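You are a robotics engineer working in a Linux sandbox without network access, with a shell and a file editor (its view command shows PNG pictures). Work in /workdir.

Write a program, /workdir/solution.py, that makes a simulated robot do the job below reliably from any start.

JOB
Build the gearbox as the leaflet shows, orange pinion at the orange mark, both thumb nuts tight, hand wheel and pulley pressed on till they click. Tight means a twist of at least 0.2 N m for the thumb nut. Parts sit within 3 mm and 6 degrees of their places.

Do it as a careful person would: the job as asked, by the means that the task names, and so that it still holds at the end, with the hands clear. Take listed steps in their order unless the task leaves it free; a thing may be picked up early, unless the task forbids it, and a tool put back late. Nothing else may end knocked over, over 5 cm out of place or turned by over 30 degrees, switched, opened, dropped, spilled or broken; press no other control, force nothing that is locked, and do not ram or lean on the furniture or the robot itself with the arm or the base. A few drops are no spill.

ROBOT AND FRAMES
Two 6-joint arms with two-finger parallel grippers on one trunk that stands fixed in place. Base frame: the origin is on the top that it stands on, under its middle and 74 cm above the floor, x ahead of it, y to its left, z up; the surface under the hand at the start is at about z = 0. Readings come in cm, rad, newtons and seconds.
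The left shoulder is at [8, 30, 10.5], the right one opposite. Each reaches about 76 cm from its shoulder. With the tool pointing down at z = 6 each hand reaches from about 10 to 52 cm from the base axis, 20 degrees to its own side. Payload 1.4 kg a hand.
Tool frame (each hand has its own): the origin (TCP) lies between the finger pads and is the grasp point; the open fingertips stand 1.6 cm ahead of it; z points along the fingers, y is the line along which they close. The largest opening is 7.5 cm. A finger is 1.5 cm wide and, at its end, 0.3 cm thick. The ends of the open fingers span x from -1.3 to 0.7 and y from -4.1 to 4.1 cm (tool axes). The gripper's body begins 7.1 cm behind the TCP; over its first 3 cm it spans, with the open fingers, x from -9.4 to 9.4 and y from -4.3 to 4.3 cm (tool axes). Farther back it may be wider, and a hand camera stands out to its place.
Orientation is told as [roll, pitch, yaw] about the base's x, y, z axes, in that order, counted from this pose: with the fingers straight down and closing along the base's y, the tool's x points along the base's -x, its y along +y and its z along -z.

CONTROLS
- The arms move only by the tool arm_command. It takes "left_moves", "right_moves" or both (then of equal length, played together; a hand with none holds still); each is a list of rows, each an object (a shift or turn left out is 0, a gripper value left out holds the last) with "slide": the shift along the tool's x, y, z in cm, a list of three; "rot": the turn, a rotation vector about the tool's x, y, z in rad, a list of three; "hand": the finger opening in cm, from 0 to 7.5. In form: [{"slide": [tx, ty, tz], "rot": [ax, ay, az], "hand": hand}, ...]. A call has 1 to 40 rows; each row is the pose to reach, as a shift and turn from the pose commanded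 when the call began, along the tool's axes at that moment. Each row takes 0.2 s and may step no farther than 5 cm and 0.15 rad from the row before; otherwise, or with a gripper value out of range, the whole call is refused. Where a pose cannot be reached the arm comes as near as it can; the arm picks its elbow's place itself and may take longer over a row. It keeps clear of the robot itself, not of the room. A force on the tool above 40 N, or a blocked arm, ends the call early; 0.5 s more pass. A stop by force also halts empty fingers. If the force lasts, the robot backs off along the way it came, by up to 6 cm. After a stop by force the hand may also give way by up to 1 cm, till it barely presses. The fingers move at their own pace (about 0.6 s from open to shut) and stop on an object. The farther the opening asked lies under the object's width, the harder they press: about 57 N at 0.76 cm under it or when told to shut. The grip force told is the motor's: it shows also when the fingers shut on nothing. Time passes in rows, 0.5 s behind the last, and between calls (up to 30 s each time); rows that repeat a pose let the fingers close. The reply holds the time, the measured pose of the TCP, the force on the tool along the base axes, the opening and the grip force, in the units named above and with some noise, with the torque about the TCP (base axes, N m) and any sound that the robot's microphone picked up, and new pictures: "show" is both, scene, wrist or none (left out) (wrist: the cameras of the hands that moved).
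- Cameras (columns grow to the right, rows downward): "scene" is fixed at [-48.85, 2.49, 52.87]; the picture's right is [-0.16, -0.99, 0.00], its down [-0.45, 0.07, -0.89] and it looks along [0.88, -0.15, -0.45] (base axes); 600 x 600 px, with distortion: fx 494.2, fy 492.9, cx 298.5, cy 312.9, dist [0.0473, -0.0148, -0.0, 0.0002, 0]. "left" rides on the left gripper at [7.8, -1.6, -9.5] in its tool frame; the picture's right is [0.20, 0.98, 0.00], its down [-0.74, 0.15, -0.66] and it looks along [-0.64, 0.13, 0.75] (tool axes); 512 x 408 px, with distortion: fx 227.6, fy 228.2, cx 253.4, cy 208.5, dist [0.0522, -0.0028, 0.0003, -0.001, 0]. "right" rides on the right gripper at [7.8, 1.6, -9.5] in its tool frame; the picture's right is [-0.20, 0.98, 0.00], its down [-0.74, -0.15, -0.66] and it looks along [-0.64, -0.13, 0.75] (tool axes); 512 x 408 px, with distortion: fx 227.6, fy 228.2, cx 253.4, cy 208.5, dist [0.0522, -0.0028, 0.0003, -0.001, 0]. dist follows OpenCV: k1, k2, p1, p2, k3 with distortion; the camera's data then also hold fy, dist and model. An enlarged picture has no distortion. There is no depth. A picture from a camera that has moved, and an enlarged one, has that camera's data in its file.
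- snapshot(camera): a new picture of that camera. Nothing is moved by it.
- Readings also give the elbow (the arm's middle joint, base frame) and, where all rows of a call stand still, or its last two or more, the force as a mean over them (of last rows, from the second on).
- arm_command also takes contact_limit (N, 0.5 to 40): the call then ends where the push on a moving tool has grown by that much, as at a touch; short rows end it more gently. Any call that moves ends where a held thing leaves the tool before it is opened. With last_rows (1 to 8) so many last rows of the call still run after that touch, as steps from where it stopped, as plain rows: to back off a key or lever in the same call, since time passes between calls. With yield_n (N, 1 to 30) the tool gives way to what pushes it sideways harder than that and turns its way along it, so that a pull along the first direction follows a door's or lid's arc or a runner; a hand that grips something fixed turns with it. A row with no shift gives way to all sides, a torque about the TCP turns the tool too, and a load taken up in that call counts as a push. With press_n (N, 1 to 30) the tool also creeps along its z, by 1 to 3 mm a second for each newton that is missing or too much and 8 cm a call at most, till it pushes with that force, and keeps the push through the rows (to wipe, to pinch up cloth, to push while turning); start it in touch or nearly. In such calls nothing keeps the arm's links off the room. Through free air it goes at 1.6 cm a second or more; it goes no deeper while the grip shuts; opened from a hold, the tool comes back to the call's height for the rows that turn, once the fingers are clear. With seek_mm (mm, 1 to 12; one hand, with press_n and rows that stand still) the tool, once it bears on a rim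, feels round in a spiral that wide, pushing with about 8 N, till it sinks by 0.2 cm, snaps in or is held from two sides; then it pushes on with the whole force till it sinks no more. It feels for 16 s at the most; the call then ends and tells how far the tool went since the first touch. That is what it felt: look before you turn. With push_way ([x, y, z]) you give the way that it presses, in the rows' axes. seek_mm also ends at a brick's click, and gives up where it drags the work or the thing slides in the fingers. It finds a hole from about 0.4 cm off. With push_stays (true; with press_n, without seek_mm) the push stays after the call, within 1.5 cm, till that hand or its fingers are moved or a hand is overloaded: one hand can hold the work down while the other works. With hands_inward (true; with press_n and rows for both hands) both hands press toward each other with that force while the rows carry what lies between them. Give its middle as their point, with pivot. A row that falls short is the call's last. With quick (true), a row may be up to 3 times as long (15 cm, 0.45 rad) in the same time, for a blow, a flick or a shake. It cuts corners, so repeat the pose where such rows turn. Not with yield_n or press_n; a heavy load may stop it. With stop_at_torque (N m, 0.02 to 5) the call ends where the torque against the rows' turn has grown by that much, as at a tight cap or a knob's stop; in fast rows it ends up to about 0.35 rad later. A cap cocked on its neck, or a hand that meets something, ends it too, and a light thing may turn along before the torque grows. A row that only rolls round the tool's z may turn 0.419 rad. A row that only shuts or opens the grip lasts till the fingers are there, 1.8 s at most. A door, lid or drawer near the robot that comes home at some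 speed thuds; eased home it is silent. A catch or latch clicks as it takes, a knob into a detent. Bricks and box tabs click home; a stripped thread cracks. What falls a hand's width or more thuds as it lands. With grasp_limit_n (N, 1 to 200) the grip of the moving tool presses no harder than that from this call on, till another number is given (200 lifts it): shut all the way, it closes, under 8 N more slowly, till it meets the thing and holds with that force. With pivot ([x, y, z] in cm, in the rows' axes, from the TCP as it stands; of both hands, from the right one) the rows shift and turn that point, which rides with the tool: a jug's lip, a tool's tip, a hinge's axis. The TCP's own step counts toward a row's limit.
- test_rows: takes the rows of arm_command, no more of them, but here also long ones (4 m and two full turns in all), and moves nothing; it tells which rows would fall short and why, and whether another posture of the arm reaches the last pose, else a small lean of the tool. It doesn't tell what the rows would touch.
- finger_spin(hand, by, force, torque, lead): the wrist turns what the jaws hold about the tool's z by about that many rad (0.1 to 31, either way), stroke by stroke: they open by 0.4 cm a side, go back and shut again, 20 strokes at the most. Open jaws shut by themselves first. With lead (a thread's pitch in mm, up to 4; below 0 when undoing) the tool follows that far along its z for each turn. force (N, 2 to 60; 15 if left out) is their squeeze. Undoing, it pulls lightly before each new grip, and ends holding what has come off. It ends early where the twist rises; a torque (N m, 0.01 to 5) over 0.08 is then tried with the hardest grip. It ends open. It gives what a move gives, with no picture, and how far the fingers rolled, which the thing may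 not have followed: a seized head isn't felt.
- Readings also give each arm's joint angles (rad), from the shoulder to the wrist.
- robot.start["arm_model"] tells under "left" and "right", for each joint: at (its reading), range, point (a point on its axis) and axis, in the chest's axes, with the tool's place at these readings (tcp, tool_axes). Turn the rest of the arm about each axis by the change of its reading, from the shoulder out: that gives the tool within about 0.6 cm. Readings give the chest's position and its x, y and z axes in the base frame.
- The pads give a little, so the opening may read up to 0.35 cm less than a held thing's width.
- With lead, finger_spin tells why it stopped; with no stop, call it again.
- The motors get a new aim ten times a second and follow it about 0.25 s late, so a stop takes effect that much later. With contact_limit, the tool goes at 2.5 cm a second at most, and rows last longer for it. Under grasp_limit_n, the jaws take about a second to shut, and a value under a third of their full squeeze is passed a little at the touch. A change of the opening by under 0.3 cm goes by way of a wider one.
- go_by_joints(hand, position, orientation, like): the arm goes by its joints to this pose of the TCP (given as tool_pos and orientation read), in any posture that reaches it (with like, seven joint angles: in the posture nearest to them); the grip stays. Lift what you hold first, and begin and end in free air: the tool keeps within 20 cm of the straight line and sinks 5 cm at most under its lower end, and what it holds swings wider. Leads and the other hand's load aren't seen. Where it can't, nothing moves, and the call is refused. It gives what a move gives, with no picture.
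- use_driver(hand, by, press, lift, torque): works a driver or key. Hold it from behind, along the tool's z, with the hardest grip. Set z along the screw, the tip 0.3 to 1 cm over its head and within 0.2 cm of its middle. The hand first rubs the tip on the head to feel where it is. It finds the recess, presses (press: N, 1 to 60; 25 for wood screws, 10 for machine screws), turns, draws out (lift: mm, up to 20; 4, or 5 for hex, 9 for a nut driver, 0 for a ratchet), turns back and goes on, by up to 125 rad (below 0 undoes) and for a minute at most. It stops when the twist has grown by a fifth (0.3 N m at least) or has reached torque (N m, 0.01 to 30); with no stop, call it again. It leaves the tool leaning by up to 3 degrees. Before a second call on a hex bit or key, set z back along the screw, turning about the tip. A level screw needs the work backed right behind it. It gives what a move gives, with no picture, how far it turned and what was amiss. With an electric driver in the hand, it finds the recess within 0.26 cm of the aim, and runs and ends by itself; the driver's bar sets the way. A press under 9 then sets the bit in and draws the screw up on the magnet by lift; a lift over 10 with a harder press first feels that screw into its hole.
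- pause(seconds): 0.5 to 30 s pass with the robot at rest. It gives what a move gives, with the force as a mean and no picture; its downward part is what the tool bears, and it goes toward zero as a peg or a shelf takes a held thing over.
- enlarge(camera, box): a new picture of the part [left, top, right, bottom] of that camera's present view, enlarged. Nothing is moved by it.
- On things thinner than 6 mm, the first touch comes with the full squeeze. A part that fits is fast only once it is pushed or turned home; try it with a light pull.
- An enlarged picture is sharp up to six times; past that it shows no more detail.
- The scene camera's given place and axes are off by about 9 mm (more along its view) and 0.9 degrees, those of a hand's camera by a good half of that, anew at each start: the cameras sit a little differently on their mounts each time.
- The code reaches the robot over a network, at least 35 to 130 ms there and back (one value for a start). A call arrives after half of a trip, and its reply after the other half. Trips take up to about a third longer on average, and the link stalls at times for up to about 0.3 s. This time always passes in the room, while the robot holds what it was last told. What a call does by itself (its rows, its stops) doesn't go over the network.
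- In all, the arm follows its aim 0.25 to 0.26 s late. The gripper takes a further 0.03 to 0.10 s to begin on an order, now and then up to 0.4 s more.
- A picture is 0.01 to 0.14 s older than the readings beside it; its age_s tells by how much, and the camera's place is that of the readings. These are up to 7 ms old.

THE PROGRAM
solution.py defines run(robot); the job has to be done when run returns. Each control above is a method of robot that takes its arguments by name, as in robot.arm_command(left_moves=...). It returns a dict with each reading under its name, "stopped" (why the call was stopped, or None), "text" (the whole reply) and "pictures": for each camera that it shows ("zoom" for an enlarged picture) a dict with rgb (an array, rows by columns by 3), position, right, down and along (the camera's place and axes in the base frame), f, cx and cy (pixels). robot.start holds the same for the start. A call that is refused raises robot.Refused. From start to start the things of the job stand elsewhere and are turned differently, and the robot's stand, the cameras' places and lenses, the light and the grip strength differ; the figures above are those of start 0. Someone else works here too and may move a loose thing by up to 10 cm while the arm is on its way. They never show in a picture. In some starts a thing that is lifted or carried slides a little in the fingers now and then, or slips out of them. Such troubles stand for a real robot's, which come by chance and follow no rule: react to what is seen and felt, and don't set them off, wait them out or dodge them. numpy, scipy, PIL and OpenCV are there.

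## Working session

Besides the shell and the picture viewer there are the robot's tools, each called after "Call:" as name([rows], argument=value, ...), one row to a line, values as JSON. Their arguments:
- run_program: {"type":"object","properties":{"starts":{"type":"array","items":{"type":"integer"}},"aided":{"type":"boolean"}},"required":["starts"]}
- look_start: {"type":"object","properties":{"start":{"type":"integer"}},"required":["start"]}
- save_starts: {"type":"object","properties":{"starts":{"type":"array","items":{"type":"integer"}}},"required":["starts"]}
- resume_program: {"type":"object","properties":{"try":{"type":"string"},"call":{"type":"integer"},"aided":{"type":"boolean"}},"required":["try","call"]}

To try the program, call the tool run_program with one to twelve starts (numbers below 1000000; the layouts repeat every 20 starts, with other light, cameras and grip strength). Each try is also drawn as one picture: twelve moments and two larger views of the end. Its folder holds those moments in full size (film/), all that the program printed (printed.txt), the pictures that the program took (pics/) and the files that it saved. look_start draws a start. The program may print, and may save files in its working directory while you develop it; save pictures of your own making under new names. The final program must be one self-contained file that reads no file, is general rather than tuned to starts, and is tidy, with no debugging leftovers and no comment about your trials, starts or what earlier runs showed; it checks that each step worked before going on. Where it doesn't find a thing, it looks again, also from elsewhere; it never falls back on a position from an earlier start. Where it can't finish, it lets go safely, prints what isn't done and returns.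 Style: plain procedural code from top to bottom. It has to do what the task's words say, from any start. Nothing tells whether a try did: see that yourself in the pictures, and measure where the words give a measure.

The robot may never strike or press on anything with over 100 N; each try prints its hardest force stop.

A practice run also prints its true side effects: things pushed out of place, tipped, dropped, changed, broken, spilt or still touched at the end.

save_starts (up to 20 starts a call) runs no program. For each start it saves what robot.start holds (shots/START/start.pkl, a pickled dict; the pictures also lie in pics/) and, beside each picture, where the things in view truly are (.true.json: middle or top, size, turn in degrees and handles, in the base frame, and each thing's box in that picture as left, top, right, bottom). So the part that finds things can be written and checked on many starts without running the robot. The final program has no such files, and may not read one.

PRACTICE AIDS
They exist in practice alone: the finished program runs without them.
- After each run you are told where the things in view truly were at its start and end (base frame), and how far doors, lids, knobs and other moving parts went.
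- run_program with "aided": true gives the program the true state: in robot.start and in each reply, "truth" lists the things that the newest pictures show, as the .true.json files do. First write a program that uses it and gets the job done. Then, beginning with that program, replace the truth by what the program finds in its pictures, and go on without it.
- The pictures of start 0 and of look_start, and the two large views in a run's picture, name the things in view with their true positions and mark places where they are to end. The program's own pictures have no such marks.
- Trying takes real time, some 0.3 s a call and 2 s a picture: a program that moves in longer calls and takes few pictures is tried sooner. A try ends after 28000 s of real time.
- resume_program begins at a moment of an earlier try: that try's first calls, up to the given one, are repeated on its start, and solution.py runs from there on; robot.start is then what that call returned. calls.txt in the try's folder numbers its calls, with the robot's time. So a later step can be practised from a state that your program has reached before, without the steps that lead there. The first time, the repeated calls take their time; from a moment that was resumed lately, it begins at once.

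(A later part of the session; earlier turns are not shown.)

Call:
run_program(starts=[40,41,42,43,44,45,46,53,55,56,59,50], aided=true)

```text
start 40: the program ran to its end; ended at 102 s after 92 calls; force stops 0; side effects: none; picture: runs/018_start40/film.png
truly, at the start (base frame, cm): gearbox base middle [30.7, -25.3, 3.7], turned 43.0 degrees; steel axle middle [15.3, 13.7, 3.2], turned -39.0 degrees; steel axle middle [18.1, 11.4, 3.2], turned -39.0 degrees; steel axle middle [20.9, 9.2, 3.2], turned -39.0 degrees; steel axle middle [23.6, 6.9, 3.2], turned -39.0 degrees; short spacer middle [18.7, -4.1, 0.6], turned -7.0 degrees; short spacer middle [29.4, 8.9, 0.6], turned 175.0 degrees; short spacer middle [27.0, 2.5, 0.6], turned 134.0 degrees; pillar sleeve middle [29.4, -11.0, 2.0], turned 107.0 degrees; pillar sleeve middle [17.1, 4.0, 2.0], turned -80.0 degrees; input pinion middle [41.2, -30.1, 2.8], turned -1.0 degrees; double gear middle [47.4, -23.6, 1.2], turned -53.0 degrees; double gear middle [57.8, -23.4, 1.2], turned -55.0 degrees; output gear middle [53.0, -32.3, 1.6], turned 167.0 degrees; acrylic cover middle [40.8, -6.1, 1.9], turned -50.0 degrees; thumb nut middle [51.4, -17.1, 0.7], turned -4.0 degrees
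truly, at the end (base frame, cm): gearbox base middle [30.7, -25.3, 3.7], turned 43.0 degrees; steel axle middle [15.3, 13.7, 3.2], turned -39.0 degrees; steel axle middle [18.1, 11.4, 3.2], turned -39.0 degrees; steel axle middle [20.9, 9.2, 3.2], turned -39.0 degrees; steel axle middle [23.6, 6.9, 3.2], turned -39.0 degrees; short spacer middle [18.7, -4.1, 0.6], turned -7.0 degrees; short spacer middle [29.4, 8.9, 0.6], turned 175.0 degrees; short spacer middle [27.0, 2.5, 0.6], turned 134.0 degrees; pillar sleeve middle [29.4, -11.0, 2.0], turned 107.0 degrees; pillar sleeve middle [17.1, 4.0, 2.0], turned -80.0 degrees; input pinion middle [41.2, -30.1, 2.8], turned -1.0 degrees; double gear middle [47.4, -23.6, 1.2], turned -53.0 degrees; double gear middle [57.8, -23.4, 1.2], turned -55.0 degrees; output gear middle [53.0, -32.3, 1.6], turned 167.0 degrees; acrylic cover middle [40.8, -6.1, 1.9], turned -50.0 degrees; thumb nut middle [51.4, -17.1, 0.7], turned -4.0 degrees
[92 102s] [5, 8]

start 41: the program ran to its end; ended at 114 s after 92 calls; force stops 0; side effects: none; picture: runs/018_start41/film.png
truly, at the start (base frame, cm): gearbox base middle [20.9, 2.5, 3.7], turned -30.0 degrees; steel axle middle [41.0, 40.7, 3.2], turned -91.0 degrees; steel axle middle [41.0, 37.1, 3.2], turned -91.0 degrees; steel axle middle [40.9, 33.5, 3.2], turned -91.0 degrees; steel axle middle [40.9, 29.9, 3.2], turned -91.0 degrees; short spacer middle [33.8, 51.9, 0.6], turned -11.0 degrees; short spacer middle [32.1, 18.8, 0.6], turned 75.0 degrees; short spacer middle [50.7, 31.6, 0.6], turned 1.0 degrees; short spacer middle [25.8, 18.0, 0.6], turned -146.0 degrees; pillar sleeve middle [40.7, 22.2, 2.0], turned -95.0 degrees; pillar sleeve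 middle [45.1, 19.3, 2.0], turned 65.0 degrees; input pinion middle [21.2, -14.6, 2.8], turned 138.0 degrees; double gear middle [36.7, -12.3, 1.2], turned -172.0 degrees; double gear middle [36.8, -23.5, 1.2], turned 44.0 degrees; output gear middle [15.3, -21.6, 1.6], turned -63.0 degrees; acrylic cover middle [46.5, 3.8, 1.9], turned -97.0 degrees
truly, at the end (base frame, cm): gearbox base middle [20.9, 2.5, 3.7], turned -30.0 degrees; steel axle middle [41.0, 40.7, 3.2], turned -91.0 degrees; steel axle middle [41.0, 37.1, 3.2], turned -91.0 degrees; steel axle middle [40.9, 33.5, 3.2], turned -91.0 degrees; steel axle middle [40.9, 29.9, 3.2], turned -91.0 degrees; short spacer middle [33.8, 51.9, 0.6], turned -11.0 degrees; short spacer middle [32.1, 18.8, 0.6], turned 75.0 degrees; short spacer middle [50.7, 31.6, 0.6], turned 1.0 degrees; short spacer middle [25.8, 18.0, 0.6], turned -146.0 degrees; pillar sleeve middle [40.7, 22.2, 2.0], turned -95.0 degrees; pillar sleeve middle [45.1, 19.3, 2.0], turned 65.0 degrees; input pinion middle [21.2, -14.6, 2.8], turned 138.0 degrees; double gear middle [36.7, -12.3, 1.2], turned -172.0 degrees; double gear middle [36.8, -23.5, 1.2], turned 44.0 degrees; output gear middle [15.3, -21.6, 1.6], turned -63.0 degrees; acrylic cover middle [46.5, 3.8, 1.9], turned -97.0 degrees
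[92 114s] [8, 8]

start 42: the program ran to its end; ended at 100 s after 92 calls; force stops 0; side effects: none; picture: runs/018_start42/film.png
truly, at the start (base frame, cm): gearbox base middle [31.0, -22.5, 3.7], turned 58.0 degrees; steel axle middle [14.9, 12.5, 3.2], turned -36.0 degrees; steel axle middle [17.8, 10.4, 3.2], turned -36.0 degrees; steel axle middle [20.7, 8.2, 3.2], turned -36.0 degrees; steel axle middle [23.6, 6.1, 3.2], turned -36.0 degrees; short spacer middle [3.3, 16.2, 0.6], turned 66.0 degrees; short spacer middle [29.5, 9.1, 0.6], turned -135.0 degrees; short spacer middle [29.5, 13.5, 0.6], turned -45.0 degrees; short spacer middle [20.7, -6.2, 0.6], turned 1.0 degrees; pillar sleeve middle [-1.2, 14.9, 2.0], turned -127.0 degrees; pillar sleeve middle [12.3, 7.3, 2.0], turned 122.0 degrees; input pinion middle [42.5, -29.1, 2.8], turned -167.0 degrees; double gear middle [49.1, -25.8, 1.2], turned -45.0 degrees; double gear middle [54.8, -29.8, 1.2], turned 129.0 degrees; output gear middle [47.7, -39.2, 1.6], turned -119.0 degrees; acrylic cover middle [40.3, -6.4, 1.9], turned -45.0 degrees
truly, at the end (base frame, cm): gearbox base middle [31.0, -22.5, 3.7], turned 58.0 degrees; steel axle middle [14.9, 12.5, 3.2], turned -36.0 degrees; steel axle middle [17.8, 10.4, 3.2], turned -36.0 degrees; steel axle middle [20.7, 8.2, 3.2], turned -36.0 degrees; steel axle middle [23.6, 6.1, 3.2], turned -36.0 degrees; short spacer middle [3.3, 16.2, 0.6], turned 66.0 degrees; short spacer middle [29.5, 9.1, 0.6], turned -135.0 degrees; short spacer middle [29.5, 13.5, 0.6], turned -45.0 degrees; short spacer middle [20.7, -6.2, 0.6], turned 1.0 degrees; pillar sleeve middle [-1.2, 14.9, 2.0], turned -127.0 degrees; pillar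 sleeve middle [12.3, 7.3, 2.0], turned 122.0 degrees; input pinion middle [42.5, -29.1, 2.8], turned -167.0 degrees; double gear middle [49.1, -25.8, 1.2], turned -45.0 degrees; double gear middle [54.8, -29.8, 1.2], turned 129.0 degrees; output gear middle [47.7, -39.2, 1.6], turned -119.0 degrees; acrylic cover middle [40.3, -6.4, 1.9], turned -45.0 degrees
[92 100s] [5, 8]

start 43: the program ran to its end; ended at 105 s after 92 calls; force stops 0; side effects: none; picture: runs/018_start43/film.png
truly, at the start (base frame, cm): gearbox base middle [30.8, -15.9, 3.7], turned -45.0 degrees; steel axle middle [17.5, 16.7, 3.2], turned -45.0 degrees; steel axle middle [20.1, 14.2, 3.2], turned -45.0 degrees; steel axle middle [22.7, 11.6, 3.2], turned -45.0 degrees; steel axle middle [25.2, 9.1, 3.2], turned -45.0 degrees; short spacer middle [18.7, -26.8, 0.6], turned -4.0 degrees; short spacer middle [5.5, 10.7, 0.6], turned 117.0 degrees; short spacer middle [24.2, 18.2, 0.6], turned 22.0 degrees; pillar sleeve middle [22.2, -22.9, 2.0], turned 149.0 degrees; pillar sleeve middle [16.7, -3.7, 2.0], turned -21.0 degrees; input pinion middle [43.6, -36.1, 2.8], turned -47.0 degrees; double gear middle [49.2, -27.4, 1.2], turned -40.0 degrees; double gear middle [59.8, -35.0, 1.2], turned -51.0 degrees; output gear middle [35.7, -45.2, 1.6], turned 11.0 degrees; acrylic cover middle [33.7, -4.1, 1.9], turned -45.0 degrees; thumb nut middle [46.9, -20.4, 0.7], turned -135.0 degrees
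truly, at the end (base frame, cm): gearbox base middle [30.8, -15.9, 3.7], turned -45.0 degrees; steel axle middle [17.5, 16.7, 3.2], turned -45.0 degrees; steel axle middle [20.1, 14.2, 3.2], turned -45.0 degrees; steel axle middle [22.7, 11.6, 3.2], turned -45.0 degrees; steel axle middle [25.2, 9.1, 3.2], turned -45.0 degrees; short spacer middle [18.7, -26.8, 0.6], turned -4.0 degrees; short spacer middle [9.5, -0.2, 0.6], turned 63.0 degrees; short spacer middle [5.5, 10.7, 0.6], turned 117.0 degrees; short spacer middle [24.2, 18.2, 0.6], turned 22.0 degrees; pillar sleeve middle [22.2, -22.9, 2.0], turned 149.0 degrees; pillar sleeve middle [16.7, -3.7, 2.0], turned -21.0 degrees; input pinion middle [43.6, -36.1, 2.8], turned -47.0 degrees; double gear middle [49.2, -27.4, 1.2], turned -40.0 degrees; double gear middle [59.8, -35.0, 1.2], turned -51.0 degrees; output gear middle [35.7, -45.2, 1.6], turned 11.0 degrees; acrylic cover middle [33.7, -4.1, 1.9], turned -45.0 degrees
[92 104s] [5, 8]

start 44: the program ran to its end; ended at 97 s after 86 calls; force stops 0; side effects: none; picture: runs/018_start44/film.png
truly, at the start (base frame, cm): gearbox base middle [21.3, -8.1, 3.7], turned 144.0 degrees; steel axle middle [38.3, 31.5, 3.2], turned -106.0 degrees; steel axle middle [37.2, 28.1, 3.2], turned -106.0 degrees; steel axle middle [36.2, 24.6, 3.2], turned -106.0 degrees; steel axle middle [35.2, 21.2, 3.2], turned -106.0 degrees; short spacer middle [12.7, 7.9, 0.6], turned 86.0 degrees; short spacer middle [49.4, 20.2, 0.6], turned -144.0 degrees; short spacer middle [29.1, 14.9, 0.6], turned 151.0 degrees; short spacer middle [27.5, 11.0, 0.6], turned 60.0 degrees; pillar sleeve middle [56.1, 24.7, 2.0], turned 87.0 degrees;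 pillar sleeve middle [35.1, 13.6, 2.0], turned -4.0 degrees; input pinion middle [17.4, -25.9, 2.8], turned 86.0 degrees; double gear middle [35.3, -23.0, 1.2], turned -95.0 degrees; double gear middle [40.3, -33.8, 1.2], turned -30.0 degrees; output gear middle [16.4, -34.0, 1.6], turned 105.0 degrees; acrylic cover middle [43.5, -1.4, 1.9], turned -94.0 degrees
truly, at the end (base frame, cm): gearbox base middle [21.3, -8.1, 3.7], turned 144.0 degrees; steel axle middle [38.3, 31.5, 3.2], turned -106.0 degrees; steel axle middle [37.2, 28.1, 3.2], turned -106.0 degrees; steel axle middle [36.2, 24.6, 3.2], turned -106.0 degrees; steel axle middle [35.2, 21.2, 3.2], turned -106.0 degrees; short spacer middle [12.7, 7.9, 0.6], turned 86.0 degrees; short spacer middle [49.4, 20.2, 0.6], turned -144.0 degrees; short spacer middle [29.1, 14.9, 0.6], turned 151.0 degrees; short spacer middle [27.5, 11.0, 0.6], turned 60.0 degrees; pillar sleeve middle [56.1, 24.7, 2.0], turned 87.0 degrees; pillar sleeve middle [35.1, 13.6, 2.0], turned -4.0 degrees; input pinion middle [17.4, -25.9, 2.8], turned 86.0 degrees; double gear middle [35.3, -23.0, 1.2], turned -95.0 degrees; double gear middle [40.3, -33.8, 1.2], turned -30.0 degrees; output gear middle [16.4, -34.0, 1.6], turned 105.0 degrees; acrylic cover middle [43.5, -1.4, 1.9], turned -94.0 degrees
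[86 96s] [6, 7]

start 45: the program ran to its end; ended at 108 s after 93 calls; force stops 0; side effects: none; picture: runs/018_start45/film.png
truly, at the start (base frame, cm): gearbox base middle [29.6, -16.2, 3.7], turned -50.0 degrees; steel axle middle [18.0, 11.1, 3.2], turned -43.0 degrees; steel axle middle [20.6, 8.7, 3.2], turned -43.0 degrees; steel axle middle [23.3, 6.2, 3.2], turned -43.0 degrees; steel axle middle [25.9, 3.8, 3.2], turned -43.0 degrees; short spacer middle [19.4, -2.3, 0.6], turned -69.0 degrees; short spacer middle [21.5, 25.9, 0.6], turned -174.0 degrees; short spacer middle [12.2, 24.0, 0.6], turned -81.0 degrees; short spacer middle [40.8, -16.1, 0.6], turned 114.0 degrees; pillar sleeve middle [30.0, -4.7, 2.0], turned 101.0 degrees; pillar sleeve middle [10.9, 3.5, 2.0], turned -38.0 degrees; input pinion middle [25.4, -25.7, 2.8], turned 177.0 degrees; double gear middle [52.0, -24.8, 1.2], turned -51.0 degrees; double gear middle [59.1, -33.1, 1.2], turned -48.0 degrees; output gear middle [43.3, -37.7, 1.6], turned 119.0 degrees; acrylic cover middle [40.3, -6.4, 1.9], turned -45.0 degrees
truly, at the end (base frame, cm): gearbox base middle [29.6, -16.2, 3.7], turned -50.0 degrees; steel axle middle [18.0, 11.1, 3.2], turned -43.0 degrees; steel axle middle [20.6, 8.7, 3.2], turned -43.0 degrees; steel axle middle [23.3, 6.2, 3.2], turned -43.0 degrees; steel axle middle [25.9, 3.8, 3.2], turned -43.0 degrees; short spacer middle [19.4, -2.3, 0.6], turned -69.0 degrees; short spacer middle [21.5, 25.9, 0.6], turned -174.0 degrees; short spacer middle [12.2, 24.0, 0.6], turned -81.0 degrees; short spacer middle [40.8, -16.1, 0.6], turned 114.0 degrees; pillar sleeve middle [30.0, -4.7, 2.0], turned 101.0 degrees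; pillar sleeve middle [10.9, 3.5, 2.0], turned -38.0 degrees; input pinion middle [25.4, -25.7, 2.8], turned 177.0 degrees; double gear middle [52.0, -24.8, 1.2], turned -51.0 degrees; double gear middle [59.1, -33.1, 1.2], turned -48.0 degrees; output gear middle [43.3, -37.7, 1.6], turned 119.0 degrees; acrylic cover middle [40.3, -6.4, 1.9], turned -45.0 degrees
[93 108s] [6, 8]

start 46: the program ran to its end; ended at 115 s after 93 calls; force stops 0; side effects: none; picture: runs/018_start46/film.png
truly, at the start (base frame, cm): gearbox base middle [28.7, 9.4, 3.7], turned -89.0 degrees; steel axle middle [44.9, 38.2, 3.2], turned -94.0 degrees; steel axle middle [44.6, 34.6, 3.2], turned -94.0 degrees; steel axle middle [44.4, 31.1, 3.2], turned -94.0 degrees; steel axle middle [44.1, 27.5, 3.2], turned -94.0 degrees; short spacer middle [48.1, 22.3, 0.6], turned -171.0 degrees; short spacer middle [25.7, 28.0, 0.6], turned 77.0 degrees; short spacer middle [40.8, 22.0, 0.6], turned -131.0 degrees; pillar sleeve middle [29.3, 42.0, 2.0], turned -83.0 degrees; pillar sleeve middle [38.8, -2.1, 2.0], turned 48.0 degrees; double gear middle [33.6, -9.4, 1.2], turned 160.0 degrees; double gear middle [39.4, -23.3, 1.2], turned 153.0 degrees; output gear middle [8.3, -9.4, 1.6], turned 173.0 degrees; acrylic cover middle [45.4, 6.7, 1.9], turned -92.0 degrees; thumb nut middle [45.8, -9.7, 0.7], turned -29.0 degrees; thumb nut middle [46.7, -19.1, 0.7], turned 73.0 degrees
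truly, at the end (base frame, cm): gearbox base middle [28.7, 9.4, 3.7], turned -89.0 degrees; steel axle middle [44.9, 38.2, 3.2], turned -94.0 degrees; steel axle middle [44.6, 34.6, 3.2], turned -94.0 degrees; steel axle middle [44.4, 31.1, 3.2], turned -94.0 degrees; steel axle middle [44.1, 27.5, 3.2], turned -94.0 degrees; short spacer middle [48.1, 22.3, 0.6], turned -171.0 degrees; short spacer middle [25.7, 28.0, 0.6], turned 77.0 degrees; short spacer middle [40.8, 22.0, 0.6], turned -131.0 degrees; pillar sleeve middle [29.3, 42.0, 2.0], turned -83.0 degrees; pillar sleeve middle [38.8, -2.1, 2.0], turned 48.0 degrees; input pinion middle [20.5, -3.2, 2.8], turned -94.0 degrees; double gear middle [33.6, -9.4, 1.2], turned 160.0 degrees; double gear middle [39.4, -23.3, 1.2], turned 153.0 degrees; output gear middle [8.3, -9.4, 1.6], turned 173.0 degrees; acrylic cover middle [45.4, 6.7, 1.9], turned -92.0 degrees; thumb nut middle [45.8, -9.7, 0.7], turned -29.0 degrees
[93 115s] [8, 8]

start 53: the program ran to its end; ended at 98 s after 90 calls; force stops 0; side effects: none; picture: runs/018_start53/film.png
truly, at the start (base frame, cm): gearbox base middle [19.3, -19.0, 3.7], turned 177.0 degrees; steel axle middle [46.0, 15.5, 3.2], turned -85.0 degrees; steel axle middle [46.3, 11.9, 3.2], turned -85.0 degrees; steel axle middle [46.7, 8.3, 3.2], turned -85.0 degrees; steel axle middle [47.0, 4.7, 3.2], turned -85.0 degrees; short spacer middle [33.3, -10.9, 0.6], turned -56.0 degrees; short spacer middle [26.4, 15.5, 0.6], turned -178.0 degrees; short spacer middle [39.8, 10.9, 0.6], turned -147.0 degrees; short spacer middle [25.0, 6.5, 0.6], turned 84.0 degrees; pillar sleeve middle [34.2, -6.5, 2.0], turned -112.0 degrees; input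 pinion middle [35.3, -17.6, 2.8], turned 15.0 degrees; double gear middle [31.0, -32.4, 1.2], turned -75.0 degrees; double gear middle [32.6, -44.6, 1.2], turned -117.0 degrees; acrylic cover middle [43.3, -10.7, 1.9], turned -89.0 degrees; thumb nut middle [45.6, -26.4, 0.7], turned -14.0 degrees; thumb nut middle [42.8, -33.3, 0.7], turned -40.0 degrees
truly, at the end (base frame, cm): gearbox base middle [19.3, -19.0, 3.7], turned 177.0 degrees; steel axle middle [46.0, 15.5, 3.2], turned -85.0 degrees; steel axle middle [46.3, 11.9, 3.2], turned -85.0 degrees; steel axle middle [46.7, 8.3, 3.2], turned -85.0 degrees; steel axle middle [47.0, 4.7, 3.2], turned -85.0 degrees; short spacer middle [33.3, -10.9, 0.6], turned -56.0 degrees; short spacer middle [39.8, 10.9, 0.6], turned -147.0 degrees; short spacer middle [25.0, 6.5, 0.6], turned 84.0 degrees; pillar sleeve middle [59.5, 21.1, 2.0], turned 80.0 degrees; pillar sleeve middle [34.2, -6.5, 2.0], turned -112.0 degrees; input pinion middle [35.3, -17.6, 2.8], turned 15.0 degrees; double gear middle [32.6, -44.6, 1.2], turned -117.0 degrees; output gear middle [13.6, -38.9, 1.6], turned -130.0 degrees; acrylic cover middle [43.3, -10.7, 1.9], turned -89.0 degrees; thumb nut middle [45.6, -26.4, 0.7], turned -14.0 degrees; thumb nut middle [42.8, -33.3, 0.7], turned -40.0 degrees
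[90 98s] [7, 8]

start 55: the program ran to its end; ended at 116 s after 92 calls; force stops 0; side effects: none; picture: runs/018_start55/film.png
truly, at the start (base frame, cm): gearbox base middle [33.5, -11.1, 3.7], turned -83.0 degrees; steel axle middle [41.3, 20.8, 3.2], turned -79.0 degrees; steel axle middle [42.0, 17.3, 3.2], turned -79.0 degrees; steel axle middle [42.7, 13.8, 3.2], turned -79.0 degrees; steel axle middle [43.4, 10.3, 3.2], turned -79.0 degrees; short spacer middle [10.9, 6.3, 0.6], turned -35.0 degrees; short spacer middle [35.9, 28.7, 0.6], turned 57.0 degrees; short spacer middle [48.8, 8.6, 0.6], turned 105.0 degrees; pillar sleeve middle [20.9, -3.4, 2.0], turned -165.0 degrees; pillar sleeve middle [22.8, -10.6, 2.0], turned 1.0 degrees; input pinion middle [23.1, -18.6, 2.8], turned 72.0 degrees; double gear middle [31.4, -29.5, 1.2], turned 158.0 degrees; double gear middle [45.7, -41.6, 1.2], turned -77.0 degrees; output gear middle [32.2, -38.2, 1.6], turned -157.0 degrees; acrylic cover middle [45.6, -13.8, 1.9], turned -99.0 degrees; thumb nut middle [41.3, -29.2, 0.7], turned -82.0 degrees
truly, at the end (base frame, cm): gearbox base middle [33.5, -11.1, 3.7], turned -83.0 degrees; steel axle middle [41.3, 20.8, 3.2], turned -79.0 degrees; steel axle middle [42.0, 17.3, 3.2], turned -79.0 degrees; steel axle middle [42.7, 13.8, 3.2], turned -79.0 degrees; steel axle middle [43.4, 10.3, 3.2], turned -79.0 degrees; short spacer middle [10.9, 6.3, 0.6], turned -35.0 degrees; short spacer middle [35.9, 28.7, 0.6], turned 57.0 degrees; short spacer middle [48.8, 8.6, 0.6], turned 105.0 degrees; short spacer middle [43.5, 2.8, 0.6], turned -50.0 degrees; pillar sleeve middle [20.9, -3.4, 2.0], turned -165.0 degrees; pillar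 sleeve middle [22.8, -10.6, 2.0], turned 1.0 degrees; input pinion middle [23.1, -18.6, 2.8], turned 72.0 degrees; double gear middle [31.4, -29.5, 1.2], turned 158.0 degrees; output gear middle [32.2, -38.2, 1.6], turned -157.0 degrees; acrylic cover middle [45.6, -13.8, 1.9], turned -99.0 degrees; thumb nut middle [41.3, -29.2, 0.7], turned -82.0 degrees
[92 116s] [8, 8]

start 56: the program ran to its end; ended at 87 s after 87 calls; force stops 0; side effects: none; picture: runs/018_start56/film.png
truly, at the start (base frame, cm): gearbox base middle [32.2, -7.7, 3.7], turned -176.0 degrees; steel axle middle [3.2, 15.5, 3.2], turned -4.0 degrees; steel axle middle [6.8, 15.2, 3.2], turned -4.0 degrees; steel axle middle [10.4, 15.0, 3.2], turned -4.0 degrees; steel axle middle [14.0, 14.7, 3.2], turned -4.0 degrees; short spacer middle [29.8, 5.6, 0.6], turned 135.0 degrees; short spacer middle [10.6, 3.6, 0.6], turned 67.0 degrees; short spacer middle [46.8, 2.1, 0.6], turned -159.0 degrees; short spacer middle [48.9, 11.1, 0.6], turned -151.0 degrees; pillar sleeve middle [5.2, 7.8, 2.0], turned -168.0 degrees; pillar sleeve middle [-7.6, 13.7, 2.0], turned 20.0 degrees; input pinion middle [39.2, -19.3, 2.8], turned 105.0 degrees; double gear middle [39.8, 4.3, 1.2], turned -133.0 degrees; double gear middle [63.1, 11.9, 1.2], turned -89.0 degrees; output gear middle [55.7, 0.1, 1.6], turned 11.0 degrees; acrylic cover middle [31.0, 13.9, 1.9], turned -1.0 degrees
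truly, at the end (base frame, cm): gearbox base middle [32.2, -7.7, 3.7], turned -176.0 degrees; steel axle middle [3.2, 15.5, 3.2], turned -4.0 degrees; steel axle middle [6.8, 15.2, 3.2], turned -4.0 degrees; steel axle middle [10.4, 15.0, 3.2], turned -4.0 degrees; steel axle middle [14.0, 14.7, 3.2], turned -4.0 degrees; short spacer middle [29.8, 5.6, 0.6], turned 135.0 degrees; short spacer middle [10.6, 3.6, 0.6], turned 67.0 degrees; short spacer middle [46.8, 2.1, 0.6], turned -159.0 degrees; short spacer middle [48.9, 11.1, 0.6], turned -151.0 degrees; pillar sleeve middle [5.2, 7.8, 2.0], turned -168.0 degrees; pillar sleeve middle [-7.6, 13.7, 2.0], turned 20.0 degrees; input pinion middle [39.2, -19.3, 2.8], turned 105.0 degrees; double gear middle [39.8, 4.3, 1.2], turned -133.0 degrees; double gear middle [63.1, 11.9, 1.2], turned -89.0 degrees; output gear middle [55.7, 0.1, 1.6], turned 11.0 degrees; acrylic cover middle [31.0, 13.9, 1.9], turned -1.0 degrees
[13 11s] blocked left [np.float64(-70.36122606732968), -33, 8, -6, 0, 0] [-44.16 -32.24   8.43  -6.09   0.42   0.89] stopped in row 4 (left hand): the arm was blocked (forearm on something outside); the commanded pose is now the measured one
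[18 13s] blocked left [np.float64(-100.0), -33, 8, -6, 0, 0] [-45.98 -31.63   8.42  -6.1    0.42   0.92] stopped in row 4 (left hand): the arm was blocked (forearm on something outside); the commanded pose is now the measured one
[23 15s] blocked left [np.float64(-100.0), -30, 24, -6, 0, 0] [-49.36 -30.52  10.09  -6.18   0.49   0.94] stopped in row 4 (left hand): the arm was blocked; the commanded pose is now the measured one
[25 16s] blocked left [np.float64(-70.36122606732968), -30, 24, -6, 0, 0] [-52.52 -30.07  13.86  -6.17   0.28   0.65] stopped in row 4 (left hand): the arm was blocked; the commanded pose is now the measured one
[87 87s] [5, 7]

start 59: the program ran to its end; ended at 102 s after 95 calls; force stops 0; side effects: none; picture: runs/018_start59/film.png
truly, at the start (base frame, cm): gearbox base middle [27.1, 40.9, 3.7], turned 80.0 degrees; steel axle middle [42.7, 58.5, 3.2], turned -93.0 degrees; steel axle middle [42.5, 54.9, 3.2], turned -93.0 degrees; steel axle middle [42.4, 51.3, 3.2], turned -93.0 degrees; steel axle middle [42.2, 47.7, 3.2], turned -93.0 degrees; short spacer middle [15.4, 54.2, 0.6], turned -115.0 degrees; short spacer middle [17.1, 48.1, 0.6], turned -126.0 degrees; short spacer middle [28.0, 21.1, 0.6], turned -128.0 degrees; short spacer middle [59.8, 54.3, 0.6], turned -177.0 degrees; pillar sleeve middle [49.6, 71.7, 2.0], turned -133.0 degrees; pillar sleeve middle [42.1, 65.5, 2.0], turned -55.0 degrees; input pinion middle [16.0, 26.0, 2.8], turned -97.0 degrees; double gear middle [32.7, 13.0, 1.2], turned 107.0 degrees; double gear middle [14.6, 17.5, 1.2], turned 157.0 degrees; output gear middle [8.9, 6.6, 1.6], turned 126.0 degrees; acrylic cover middle [41.3, 29.7, 1.9], turned -85.0 degrees
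truly, at the end (base frame, cm): gearbox base middle [27.1, 40.9, 3.7], turned 80.0 degrees; steel axle middle [42.7, 58.5, 3.2], turned -93.0 degrees; steel axle middle [42.5, 54.9, 3.2], turned -93.0 degrees; steel axle middle [42.4, 51.3, 3.2], turned -93.0 degrees; steel axle middle [42.2, 47.7, 3.2], turned -93.0 degrees; short spacer middle [15.4, 54.2, 0.6], turned -115.0 degrees; short spacer middle [17.1, 48.1, 0.6], turned -126.0 degrees; short spacer middle [28.0, 21.1, 0.6], turned -128.0 degrees; short spacer middle [59.8, 54.3, 0.6], turned -177.0 degrees; pillar sleeve middle [49.6, 71.7, 2.0], turned -133.0 degrees; pillar sleeve middle [42.1, 65.5, 2.0], turned -55.0 degrees; input pinion middle [16.0, 26.0, 2.8], turned -97.0 degrees; double gear middle [14.6, 17.5, 1.2], turned 157.0 degrees; output gear middle [8.9, 6.6, 1.6], turned 126.0 degrees; acrylic cover middle [41.3, 29.7, 1.9], turned -85.0 degrees; thumb nut middle [34.3, 19.7, 0.7], turned -104.0 degrees
[8 11s] blocked left [np.float64(30.023309648957564), -33, 8, -6, 0, 0] [ 31.58 -31.59   8.34  -6.68   2.08   3.08] None
[13 14s] blocked left [np.float64(-2.4825177632818196), -33, 8, -6, 0, 0] [ -4.88 -33.99   7.46  -5.2   -2.4   -3.16] None
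[95 102s] [8, 3]

start 50: the program ran to its end; ended at 110 s after 93 calls; force stops 0; side effects: none; picture: runs/018_start50/film.png
truly, at the start (base frame, cm): gearbox base middle [26.9, -15.4, 3.7], turned -46.0 degrees; steel axle middle [16.8, 12.6, 3.2], turned -44.0 degrees; steel axle middle [19.4, 10.1, 3.2], turned -44.0 degrees; steel axle middle [22.0, 7.6, 3.2], turned -44.0 degrees; steel axle middle [24.5, 5.1, 3.2], turned -44.0 degrees; short spacer middle [12.8, 14.8, 0.6], turned -31.0 degrees; short spacer middle [28.4, 11.3, 0.6], turned -37.0 degrees; short spacer middle [11.6, 21.9, 0.6], turned 10.0 degrees; pillar sleeve middle [10.1, 2.0, 2.0], turned 118.0 degrees; pillar sleeve middle [18.8, -19.5, 2.0], turned 60.0 degrees; input pinion middle [33.8, -36.9, 2.8], turned 129.0 degrees; double gear middle [45.0, -29.5, 1.2], turned -89.0 degrees; double gear middle [58.7, -27.5, 1.2], turned -34.0 degrees; output gear middle [35.3, -46.5, 1.6], turned -114.0 degrees; acrylic cover middle [36.4, -7.9, 1.9], turned -57.0 degrees; thumb nut middle [55.0, -17.9, 0.7], turned -124.0 degrees
truly, at the end (base frame, cm): gearbox base middle [26.9, -15.4, 3.7], turned -46.0 degrees; steel axle middle [16.8, 12.6, 3.2], turned -44.0 degrees; steel axle middle [19.4, 10.1, 3.2], turned -44.0 degrees; steel axle middle [22.0, 7.6, 3.2], turned -44.0 degrees; steel axle middle [24.5, 5.1, 3.2], turned -44.0 degrees; short spacer middle [12.8, 14.8, 0.6], turned -31.0 degrees; short spacer middle [28.4, 11.3, 0.6], turned -37.0 degrees; short spacer middle [25.7, 26.2, 0.6], turned 134.0 degrees; short spacer middle [11.6, 21.9, 0.6], turned 10.0 degrees; pillar sleeve middle [10.1, 2.0, 2.0], turned 118.0 degrees; pillar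 sleeve middle [18.8, -19.5, 2.0], turned 60.0 degrees; input pinion middle [33.8, -36.9, 2.8], turned 129.0 degrees; double gear middle [45.0, -29.5, 1.2], turned -89.0 degrees; double gear middle [58.7, -27.5, 1.2], turned -34.0 degrees; output gear middle [35.3, -46.5, 1.6], turned -114.0 degrees; acrylic cover middle [36.4, -7.9, 1.9], turned -57.0 degrees
[93 110s] [3, 8]
```

```bash
cd /workdir; ls; wc -l src/*.py dev/*.py; cat src/10_geometry.py src/20_shapes.py
```

```text
dev
pics
runs
shots
solution.py
src
start0
   141 src/10_geometry.py
   128 src/20_shapes.py
   186 src/30_vision.py
   161 src/40_arms.py
   212 src/50_room.py
   132 src/60_calibration.py
   171 src/70_handling.py
   103 src/80_building.py
    45 dev/aided.py
     8 dev/build.py
    22 dev/dv.py
    18 dev/e1.py
    10 dev/e2.py
    34 dev/e3.py
    16 dev/e4.py
    17 dev/g1.py
    64 dev/g2.py
    35 dev/g3.py
     9 dev/g4.py
    24 dev/g5.py
    16 dev/g6.py
    26 dev/g7.py
    24 dev/hook.py
    23 dev/k1.py
    29 dev/kin.py
    33 dev/kin0.py
    39 dev/lib0.py
    14 dev/mont.py
  1221 dev/sol.py
    30 dev/t1.py
    61 dev/t2.py
    17 dev/t3.py
    21 dev/t4.py
    42 dev/t5.py
    13 dev/t6.py
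    20 dev/t7.py
     5 dev/t8.py
    54 dev/vis0.py
    48 dev/x1.py
    21 dev/x2.py
    22 dev/x3.py
    31 dev/x4.py
  3346 total
"""Builds the printed gearbox as its leaflet shows.

The hand cameras find the parts and calibrate the arms on the gearbox base. Every part is measured
on the table and again in the fingers, steered over its place by eye, set in by feel and checked.
Lengths are in cm, angles in rad, poses are 4 x 4 matrices.
"""
from types import SimpleNamespace

import cv2
import numpy as np
from scipy.optimize import least_squares
from scipy.spatial import ConvexHull

cv2.setNumThreads(1)
DEG = np.pi / 180


class Trouble(Exception):
    """A step did not work."""


# ---------------------------------------------------------------------------------------- poses

def rot(vector):
    return cv2.Rodrigues(np.asarray(vector, float).reshape(3))[0]


def rotvec(matrix):
    return cv2.Rodrigues(np.ascontiguousarray(matrix))[0].ravel()


def pose(place=(0, 0, 0), turn=None):
    T = np.eye(4)
    T[:3, 3] = place
    if turn is not None:
        T[:3, :3] = turn
    return T


def upright(x, y, z=0.0, yaw=0.0):
    return pose((x, y, z), rot((0, 0, yaw)))


def inverse(T):
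    return pose(-T[:3, :3].T @ T[:3, 3], T[:3, :3].T)


def carry(T, points):
    return np.asarray(points, float) @ T[:3, :3].T + T[:3, 3]


def from_twist(twist):
    return pose(twist[3:], rot(twist[:3]))


def to_twist(T):
    return np.r_[rotvec(T[:3, :3]), T[:3, 3]]


def shifted(T, by):
    return pose(T[:3, 3] + by, T[:3, :3])


def heading(T):
    return np.arctan2(T[1, 0], T[0, 0])


def wrap(angle, period=2 * np.pi):
    return (angle + period / 2) % period - period / 2


def length(vector):
    return float(np.linalg.norm(vector))


# ----------------------------------------------------------------------------------- kinematics
# Joint angles count from the posture with the upper arm upright and the fingers straight down.

JOINT_AXES = np.array([[0, 0, 1], [0, 1, 0], [0, 1, 0], [0, 1, 0], [-1, 0, 0], [0, 0, -1.0]])
JOINT_POINTS = np.array([[0, 0, 0], [2, 0, 10.5], [2, 0, 36.9], [26.5, 0, 42.9], [26.5, 0, 35.5], [26.5, 0, 35.5]])
JOINT_LOW = np.array([-2.5, -1.0, -1.2, -3.0, -1.3, -2.0])
JOINT_HIGH = np.array([2.5, 1.9, 1.35, -0.075, 1.3, 2.0])
DOWN = np.diag([-1.0, 1.0, -1.0])
TOOL_AT_ZERO = pose((22.1, 0, 18.87), DOWN)
WRIST_IN_TOOL = np.array([-4.4, 0, -16.63])
LINK_MASSES = ((1, (2, 0, 23.7), 1.5), (2, (14, 0, 42), 1.0), (3, (29, 0, 38), 0.5), (5, (26.5, 0, 28), 1.1))
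STANDS = {"left": np.array([6.0, 30.0, 0.0]), "right": np.array([6.0, -30.0, 0.0])}


def link_poses(side, q):
    T, links = pose(STANDS[side]), []
    for axis, point, angle in zip(JOINT_AXES, JOINT_POINTS, q):
        turn = rot(axis * angle)
        T = T @ pose(point - turn @ point, turn)
        links.append(T)
    return links


def forward(side, q):
    return link_poses(side, q)[-1] @ TOOL_AT_ZERO


def joint_lines(links):
    axes = np.array([T[:3, :3] @ axis for T, axis in zip(links, JOINT_AXES)])
    return axes, np.array([carry(T, point) for T, point in zip(links, JOINT_POINTS)])


def backward(side, T):
    """The joint angles for a tool pose, or None beyond the arm's length."""
    wrist = carry(T, WRIST_IN_TOOL) - STANDS[side]
    swing = np.arctan2(wrist[1], wrist[0])
    M = rot((0, 0, -swing)) @ T[:3, :3] @ DOWN
    pitch, roll, spin = np.arctan2(M[0, 2], M[2, 2]), np.arcsin(np.clip(M[1, 2], -1, 1)), -np.arctan2(M[1, 0], M[1, 1])
    out, up = np.hypot(wrist[0], wrist[1]) + 7.4 * np.sin(pitch) - 2, wrist[2] + 7.4 * np.cos(pitch) - 10.5
    upper, lower = 26.4, np.hypot(24.5, 6)
    cosine = (out * out + up * up - upper * upper - lower * lower) / (2 * upper * lower)
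    if abs(cosine) > 1:
        return None
    bend = np.arccos(cosine)
    shoulder = np.arctan2(out, up) - np.arctan2(lower * np.sin(bend), upper + lower * cosine)
    elbow = bend - np.arctan2(24.5, 6)
    return np.array([swing, shoulder, elbow, pitch - shoulder - elbow, roll, spin])


def within_limits(q, margin=0.0):
    return q is not None and bool(np.all(q > JOINT_LOW + margin) and np.all(q < JOINT_HIGH - margin))


def weight_torques(side, q):
    links = link_poses(side, q)
    axes, points = joint_lines(links)
    torques = np.zeros(6)
    for link, centre, mass in LINK_MASSES:
        lever = carry(links[link], centre) - points[:link + 1]
        torques[:link + 1] += 0.0981 * mass * (axes[:link + 1, 1] * lever[:, 0] - axes[:link + 1, 0] * lever[:, 1])
    return torques


def tool_turn(yaw, lean=0.0, roll=0.0):
    """Fingers down, the camera behind them as seen along yaw, the tips swung ahead by lean."""
    return rot((0, 0, yaw)) @ rot((0, -lean, 0)) @ rot((roll, 0, 0)) @ DOWN


# --------------------------------------------------------------------------------------- shapes
# A shape is a set of convex pieces. A piece's column is its footprint, a rounded box, with its
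# top: x, y, half length, half width, corner radius, top.

def piece(corners, colour, column=None):
    return SimpleNamespace(corners=np.array(corners, float), colour=colour, column=column)


def turned(levels, colour, x=0.0, y=0.0):
    """A round piece through these pairs of radius and height."""
    turns = np.arange(32) * np.pi / 16
    corners = [(x + 1.002 * r * np.cos(a), y + 1.002 * r * np.sin(a), z) for r, z in levels for a in turns]
    return piece(corners, colour, (x, y, 0, 0, max(levels)[0], levels[-1][1]))


def drum(radius, low, high, colour, x=0.0, y=0.0, chamfer=0.03):
    return turned([(radius - chamfer, low), (radius, low + chamfer), (radius, high - chamfer), (radius - chamfer, high)],
                  colour, x, y)


def toothed(count, low, colour):
    pitch = count / 10
    flank = [(pitch - 0.3, 0.15), (pitch, 0.13), (pitch + 0.2, 0.05)]
    tooth = [(r, side * half, low + z) for r, half in flank for side in (-1, 1) for z in (0.25, 0.75)]
    tooth += [(r, side * 0.02, low + z) for r in (pitch - 0.3, pitch + 0.15) for side in (-1, 1) for z in (0, 1)]
    body = turned([(pitch - 0.25, low), (pitch - 0.25, low + 1)], colour)
    body.column = (0, 0, 0, 0, pitch + 0.2, low + 1)
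    return [body] + [piece(carry(upright(0, 0, 0, 2 * np.pi * k / count), tooth), colour) for k in range(count)]


def block(half_x, half_y, low, high, colour, x=0.0, y=0.0):
    corners = [(x + a * half_x, y + b * half_y, z) for a in (-1, 1) for b in (-1, 1) for z in (low, high)]
    return piece(corners, colour, (x, y, half_x, half_y, 0, high))


def edge_samples(hull, spacing):
    """Rows of point, direction and the normals of the two faces, along a hull's edges."""
    rows, normals = [], hull.equations[:, :3]
    for face, others in enumerate(hull.neighbors):
        for corner, other in enumerate(others):
            if other > face and normals[face] @ normals[other] < 0.99999:
                a, b = hull.points[np.delete(hull.simplices[face], corner)]
                count = max(1, round(length(b - a) / spacing))
                points = a + np.outer((np.arange(count) + 0.5) / count, b - a)
                rows.append(np.c_[points, np.tile(np.r_[(b - a) / length(b - a), normals[face], normals[other]], (count, 1))])
    return np.vstack(rows)


def make_shape(pieces, spacing=0.2):
    hulls = [ConvexHull(p.corners) for p in pieces]
    faces = [np.unique(hull.equations.round(6), axis=0) for hull in hulls]
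    edges = [edge_samples(hull, spacing) for hull in hulls]
    return SimpleNamespace(
        pieces=pieces, colours=np.array([p.colour for p in pieces]), faces=np.vstack(faces),
        first_face=np.cumsum([0] + [len(f) for f in faces[:-1]]), edges=np.vstack(edges),
        owner=np.repeat(np.arange(len(pieces)), [len(e) for e in edges]),
        corners=np.vstack([p.corners for p in pieces]),
        columns=np.array([p.column for p in pieces if p.column is not None]))


def make_kind(name, colour, pieces, spacing=0.2, period=0.0, **facts):
    """A kind of thing. period is the turn about its axis after which it looks the same."""
    shape = make_shape(pieces, spacing)
    hull = shape.corners[ConvexHull(shape.corners).vertices]
    return SimpleNamespace(name=name, colour=colour, shape=shape, period=period, hull=hull[::1 + len(hull) // 40],
                           height=shape.corners[:, 2].max(), radius=np.hypot(*shape.corners[:, :2].T).max(), **facts)


PLATE_TOP, BUSHING_TOP, AXLE_TOP, STUD_TOP = 1.4, 1.8, 6.0, 7.4
AXLE_X = (-5.4675, -1.8225, 1.8225, 5.4675)
STUD_X = (-10.2, 10.2)
RACK_X = (-5.4, -1.8, 1.8, 5.4)
STUD_SIDE = [(0.39, PLATE_TOP), (0.39, STUD_TOP - 0.35), (0.27, STUD_TOP)]

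# A part is gripped with the finger tips "low" above its foot, where it is "width" wide.
BASE = make_kind(
    "base", "plate",
    [block(12.2, 4.0, PLATE_TOP - 0.01, PLATE_TOP, "plate"), block(2.0, 0.8, PLATE_TOP, PLATE_TOP + 0.02, "orange", -6.6, -2.9)]
    + [turned([(0.8, PLATE_TOP), (0.8, BUSHING_TOP)], "brass", x) for x in AXLE_X]
    + [turned(STUD_SIDE, "steel", x) for x in STUD_X], 0.25, 2 * np.pi)
RACK = make_kind("axle rack", "grey", [block(7.2, 1.8, 0, 2.0, "grey")], 0.3, np.pi)
REST = make_kind("cover rest", "wood", [block(0.5, 3.0, 0, 1.6, "wood", x) for x in (-7.9, 7.9)], 0.3, np.pi)
AXLE = make_kind("axle", "steel", [drum(0.4, 0, 5.6, "steel", chamfer=0.1)], 0.12, low=2.3, width=0.8)
SPACER = make_kind("spacer", "white", [drum(0.8, 0, 1.2, "white", chamfer=0.05)], 0.1, low=0.25, width=1.6)
SLEEVE = make_kind("sleeve", "black", [drum(1.0, 0, 4.05, "black", chamfer=0.05)], 0.15, low=1.4, width=2.0)
PINION = make_kind(
    "pinion", "orange", toothed(12, 0, "orange")
    + [drum(0.9, 1, 3.55, "orange"), drum(0.7, 3.5, 4.4, "orange"), drum(0.6, 4.3, 5.6, "orange", chamfer=0.12)],
    0.15, np.pi / 6, low=1.7, width=1.8)
DOUBLE_GEAR = make_kind(
    "double gear", "green", toothed(24, 0, "green") + toothed(12, 1.2, "green") + [drum(0.85, 1, 2.4, "green")],
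    0.15, np.pi / 12, low=1.25, width=2.75)
OUTPUT_GEAR = make_kind(
    "output gear", "blue", toothed(24, 0, "blue")
    + [drum(0.9, 0.9, 1.15, "blue"), drum(0.7, 1.1, 2.0, "blue"), drum(0.6, 1.9, 3.2, "blue", chamfer=0.12)],
    0.15, np.pi / 12, low=1.3, width=1.4)
COVER = make_kind("cover", "teal", [block(11.6, 2.5, 0, 0.5, "teal")], 0.25, np.pi, low=-0.5, width=5.0)
NUT = make_kind(
    "thumb nut", "brass", [drum(0.8, 0, 0.45, "brass"), drum(1.3, 0.4, 1.4, "brass", chamfer=0.05)], 0.12, low=0.4, width=2.6)
WHEEL = make_kind(
    "hand wheel", "orange",
    [drum(1.0, 0, 0.45, "orange"), drum(2.7, 0.4, 1.2, "orange"), drum(0.55, 1.2, 3.2, "black", 2.0, chamfer=0.1)],
    0.2, 2 * np.pi, low=0.3, width=5.4)
PULLEY = make_kind(
    "pulley", "blue", [turned([(1.9, 0), (1.9, 0.3), (1.45, 0.7)], "blue"), turned([(1.45, 0.7), (1.9, 1.1), (1.9, 1.4)], "blue")],
    0.2, low=0.2, width=3.8)

# A finger's sections in the tool frame: z, then x and thickness of its near and of its far edge.
FINGER_SECTIONS = ((1.48, 0.62, 0.26, -0.56, 0.26), (-1.24, 0.65, 0.74, -2.64, 1.7),
                   (-5.1, 0.62, 2.4, -4.55, 2.3), (-6.6, 0.62, 2.4, -4.55, 2.3))
WIDEST = 7.5


def finger_pieces(sign, gap=0.0):
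    sections = [[(x, sign * (gap / 2 + y), z) for x, thick in (edges[:2], edges[2:]) for y in (0, thick)]
                for z, *edges in FINGER_SECTIONS]
    return [piece(a + b, "finger") for a, b in zip(sections, sections[1:])]


FINGERS = {sign: make_shape(finger_pieces(sign), 1.0) for sign in (-1, 1)}
OPEN_FINGERS = make_shape(finger_pieces(-1, WIDEST)[:2] + finger_pieces(1, WIDEST)[:2], 0.25)
PALM = make_shape([block(5.2, 5.5, -10.0, -5.0, "finger", -4.2)], 2.0)


def hand_shapes(tool, gap):
    return [(FINGERS[sign], tool @ pose((0, sign * gap / 2, 0))) for sign in (-1, 1)] + [(PALM, tool)]
```

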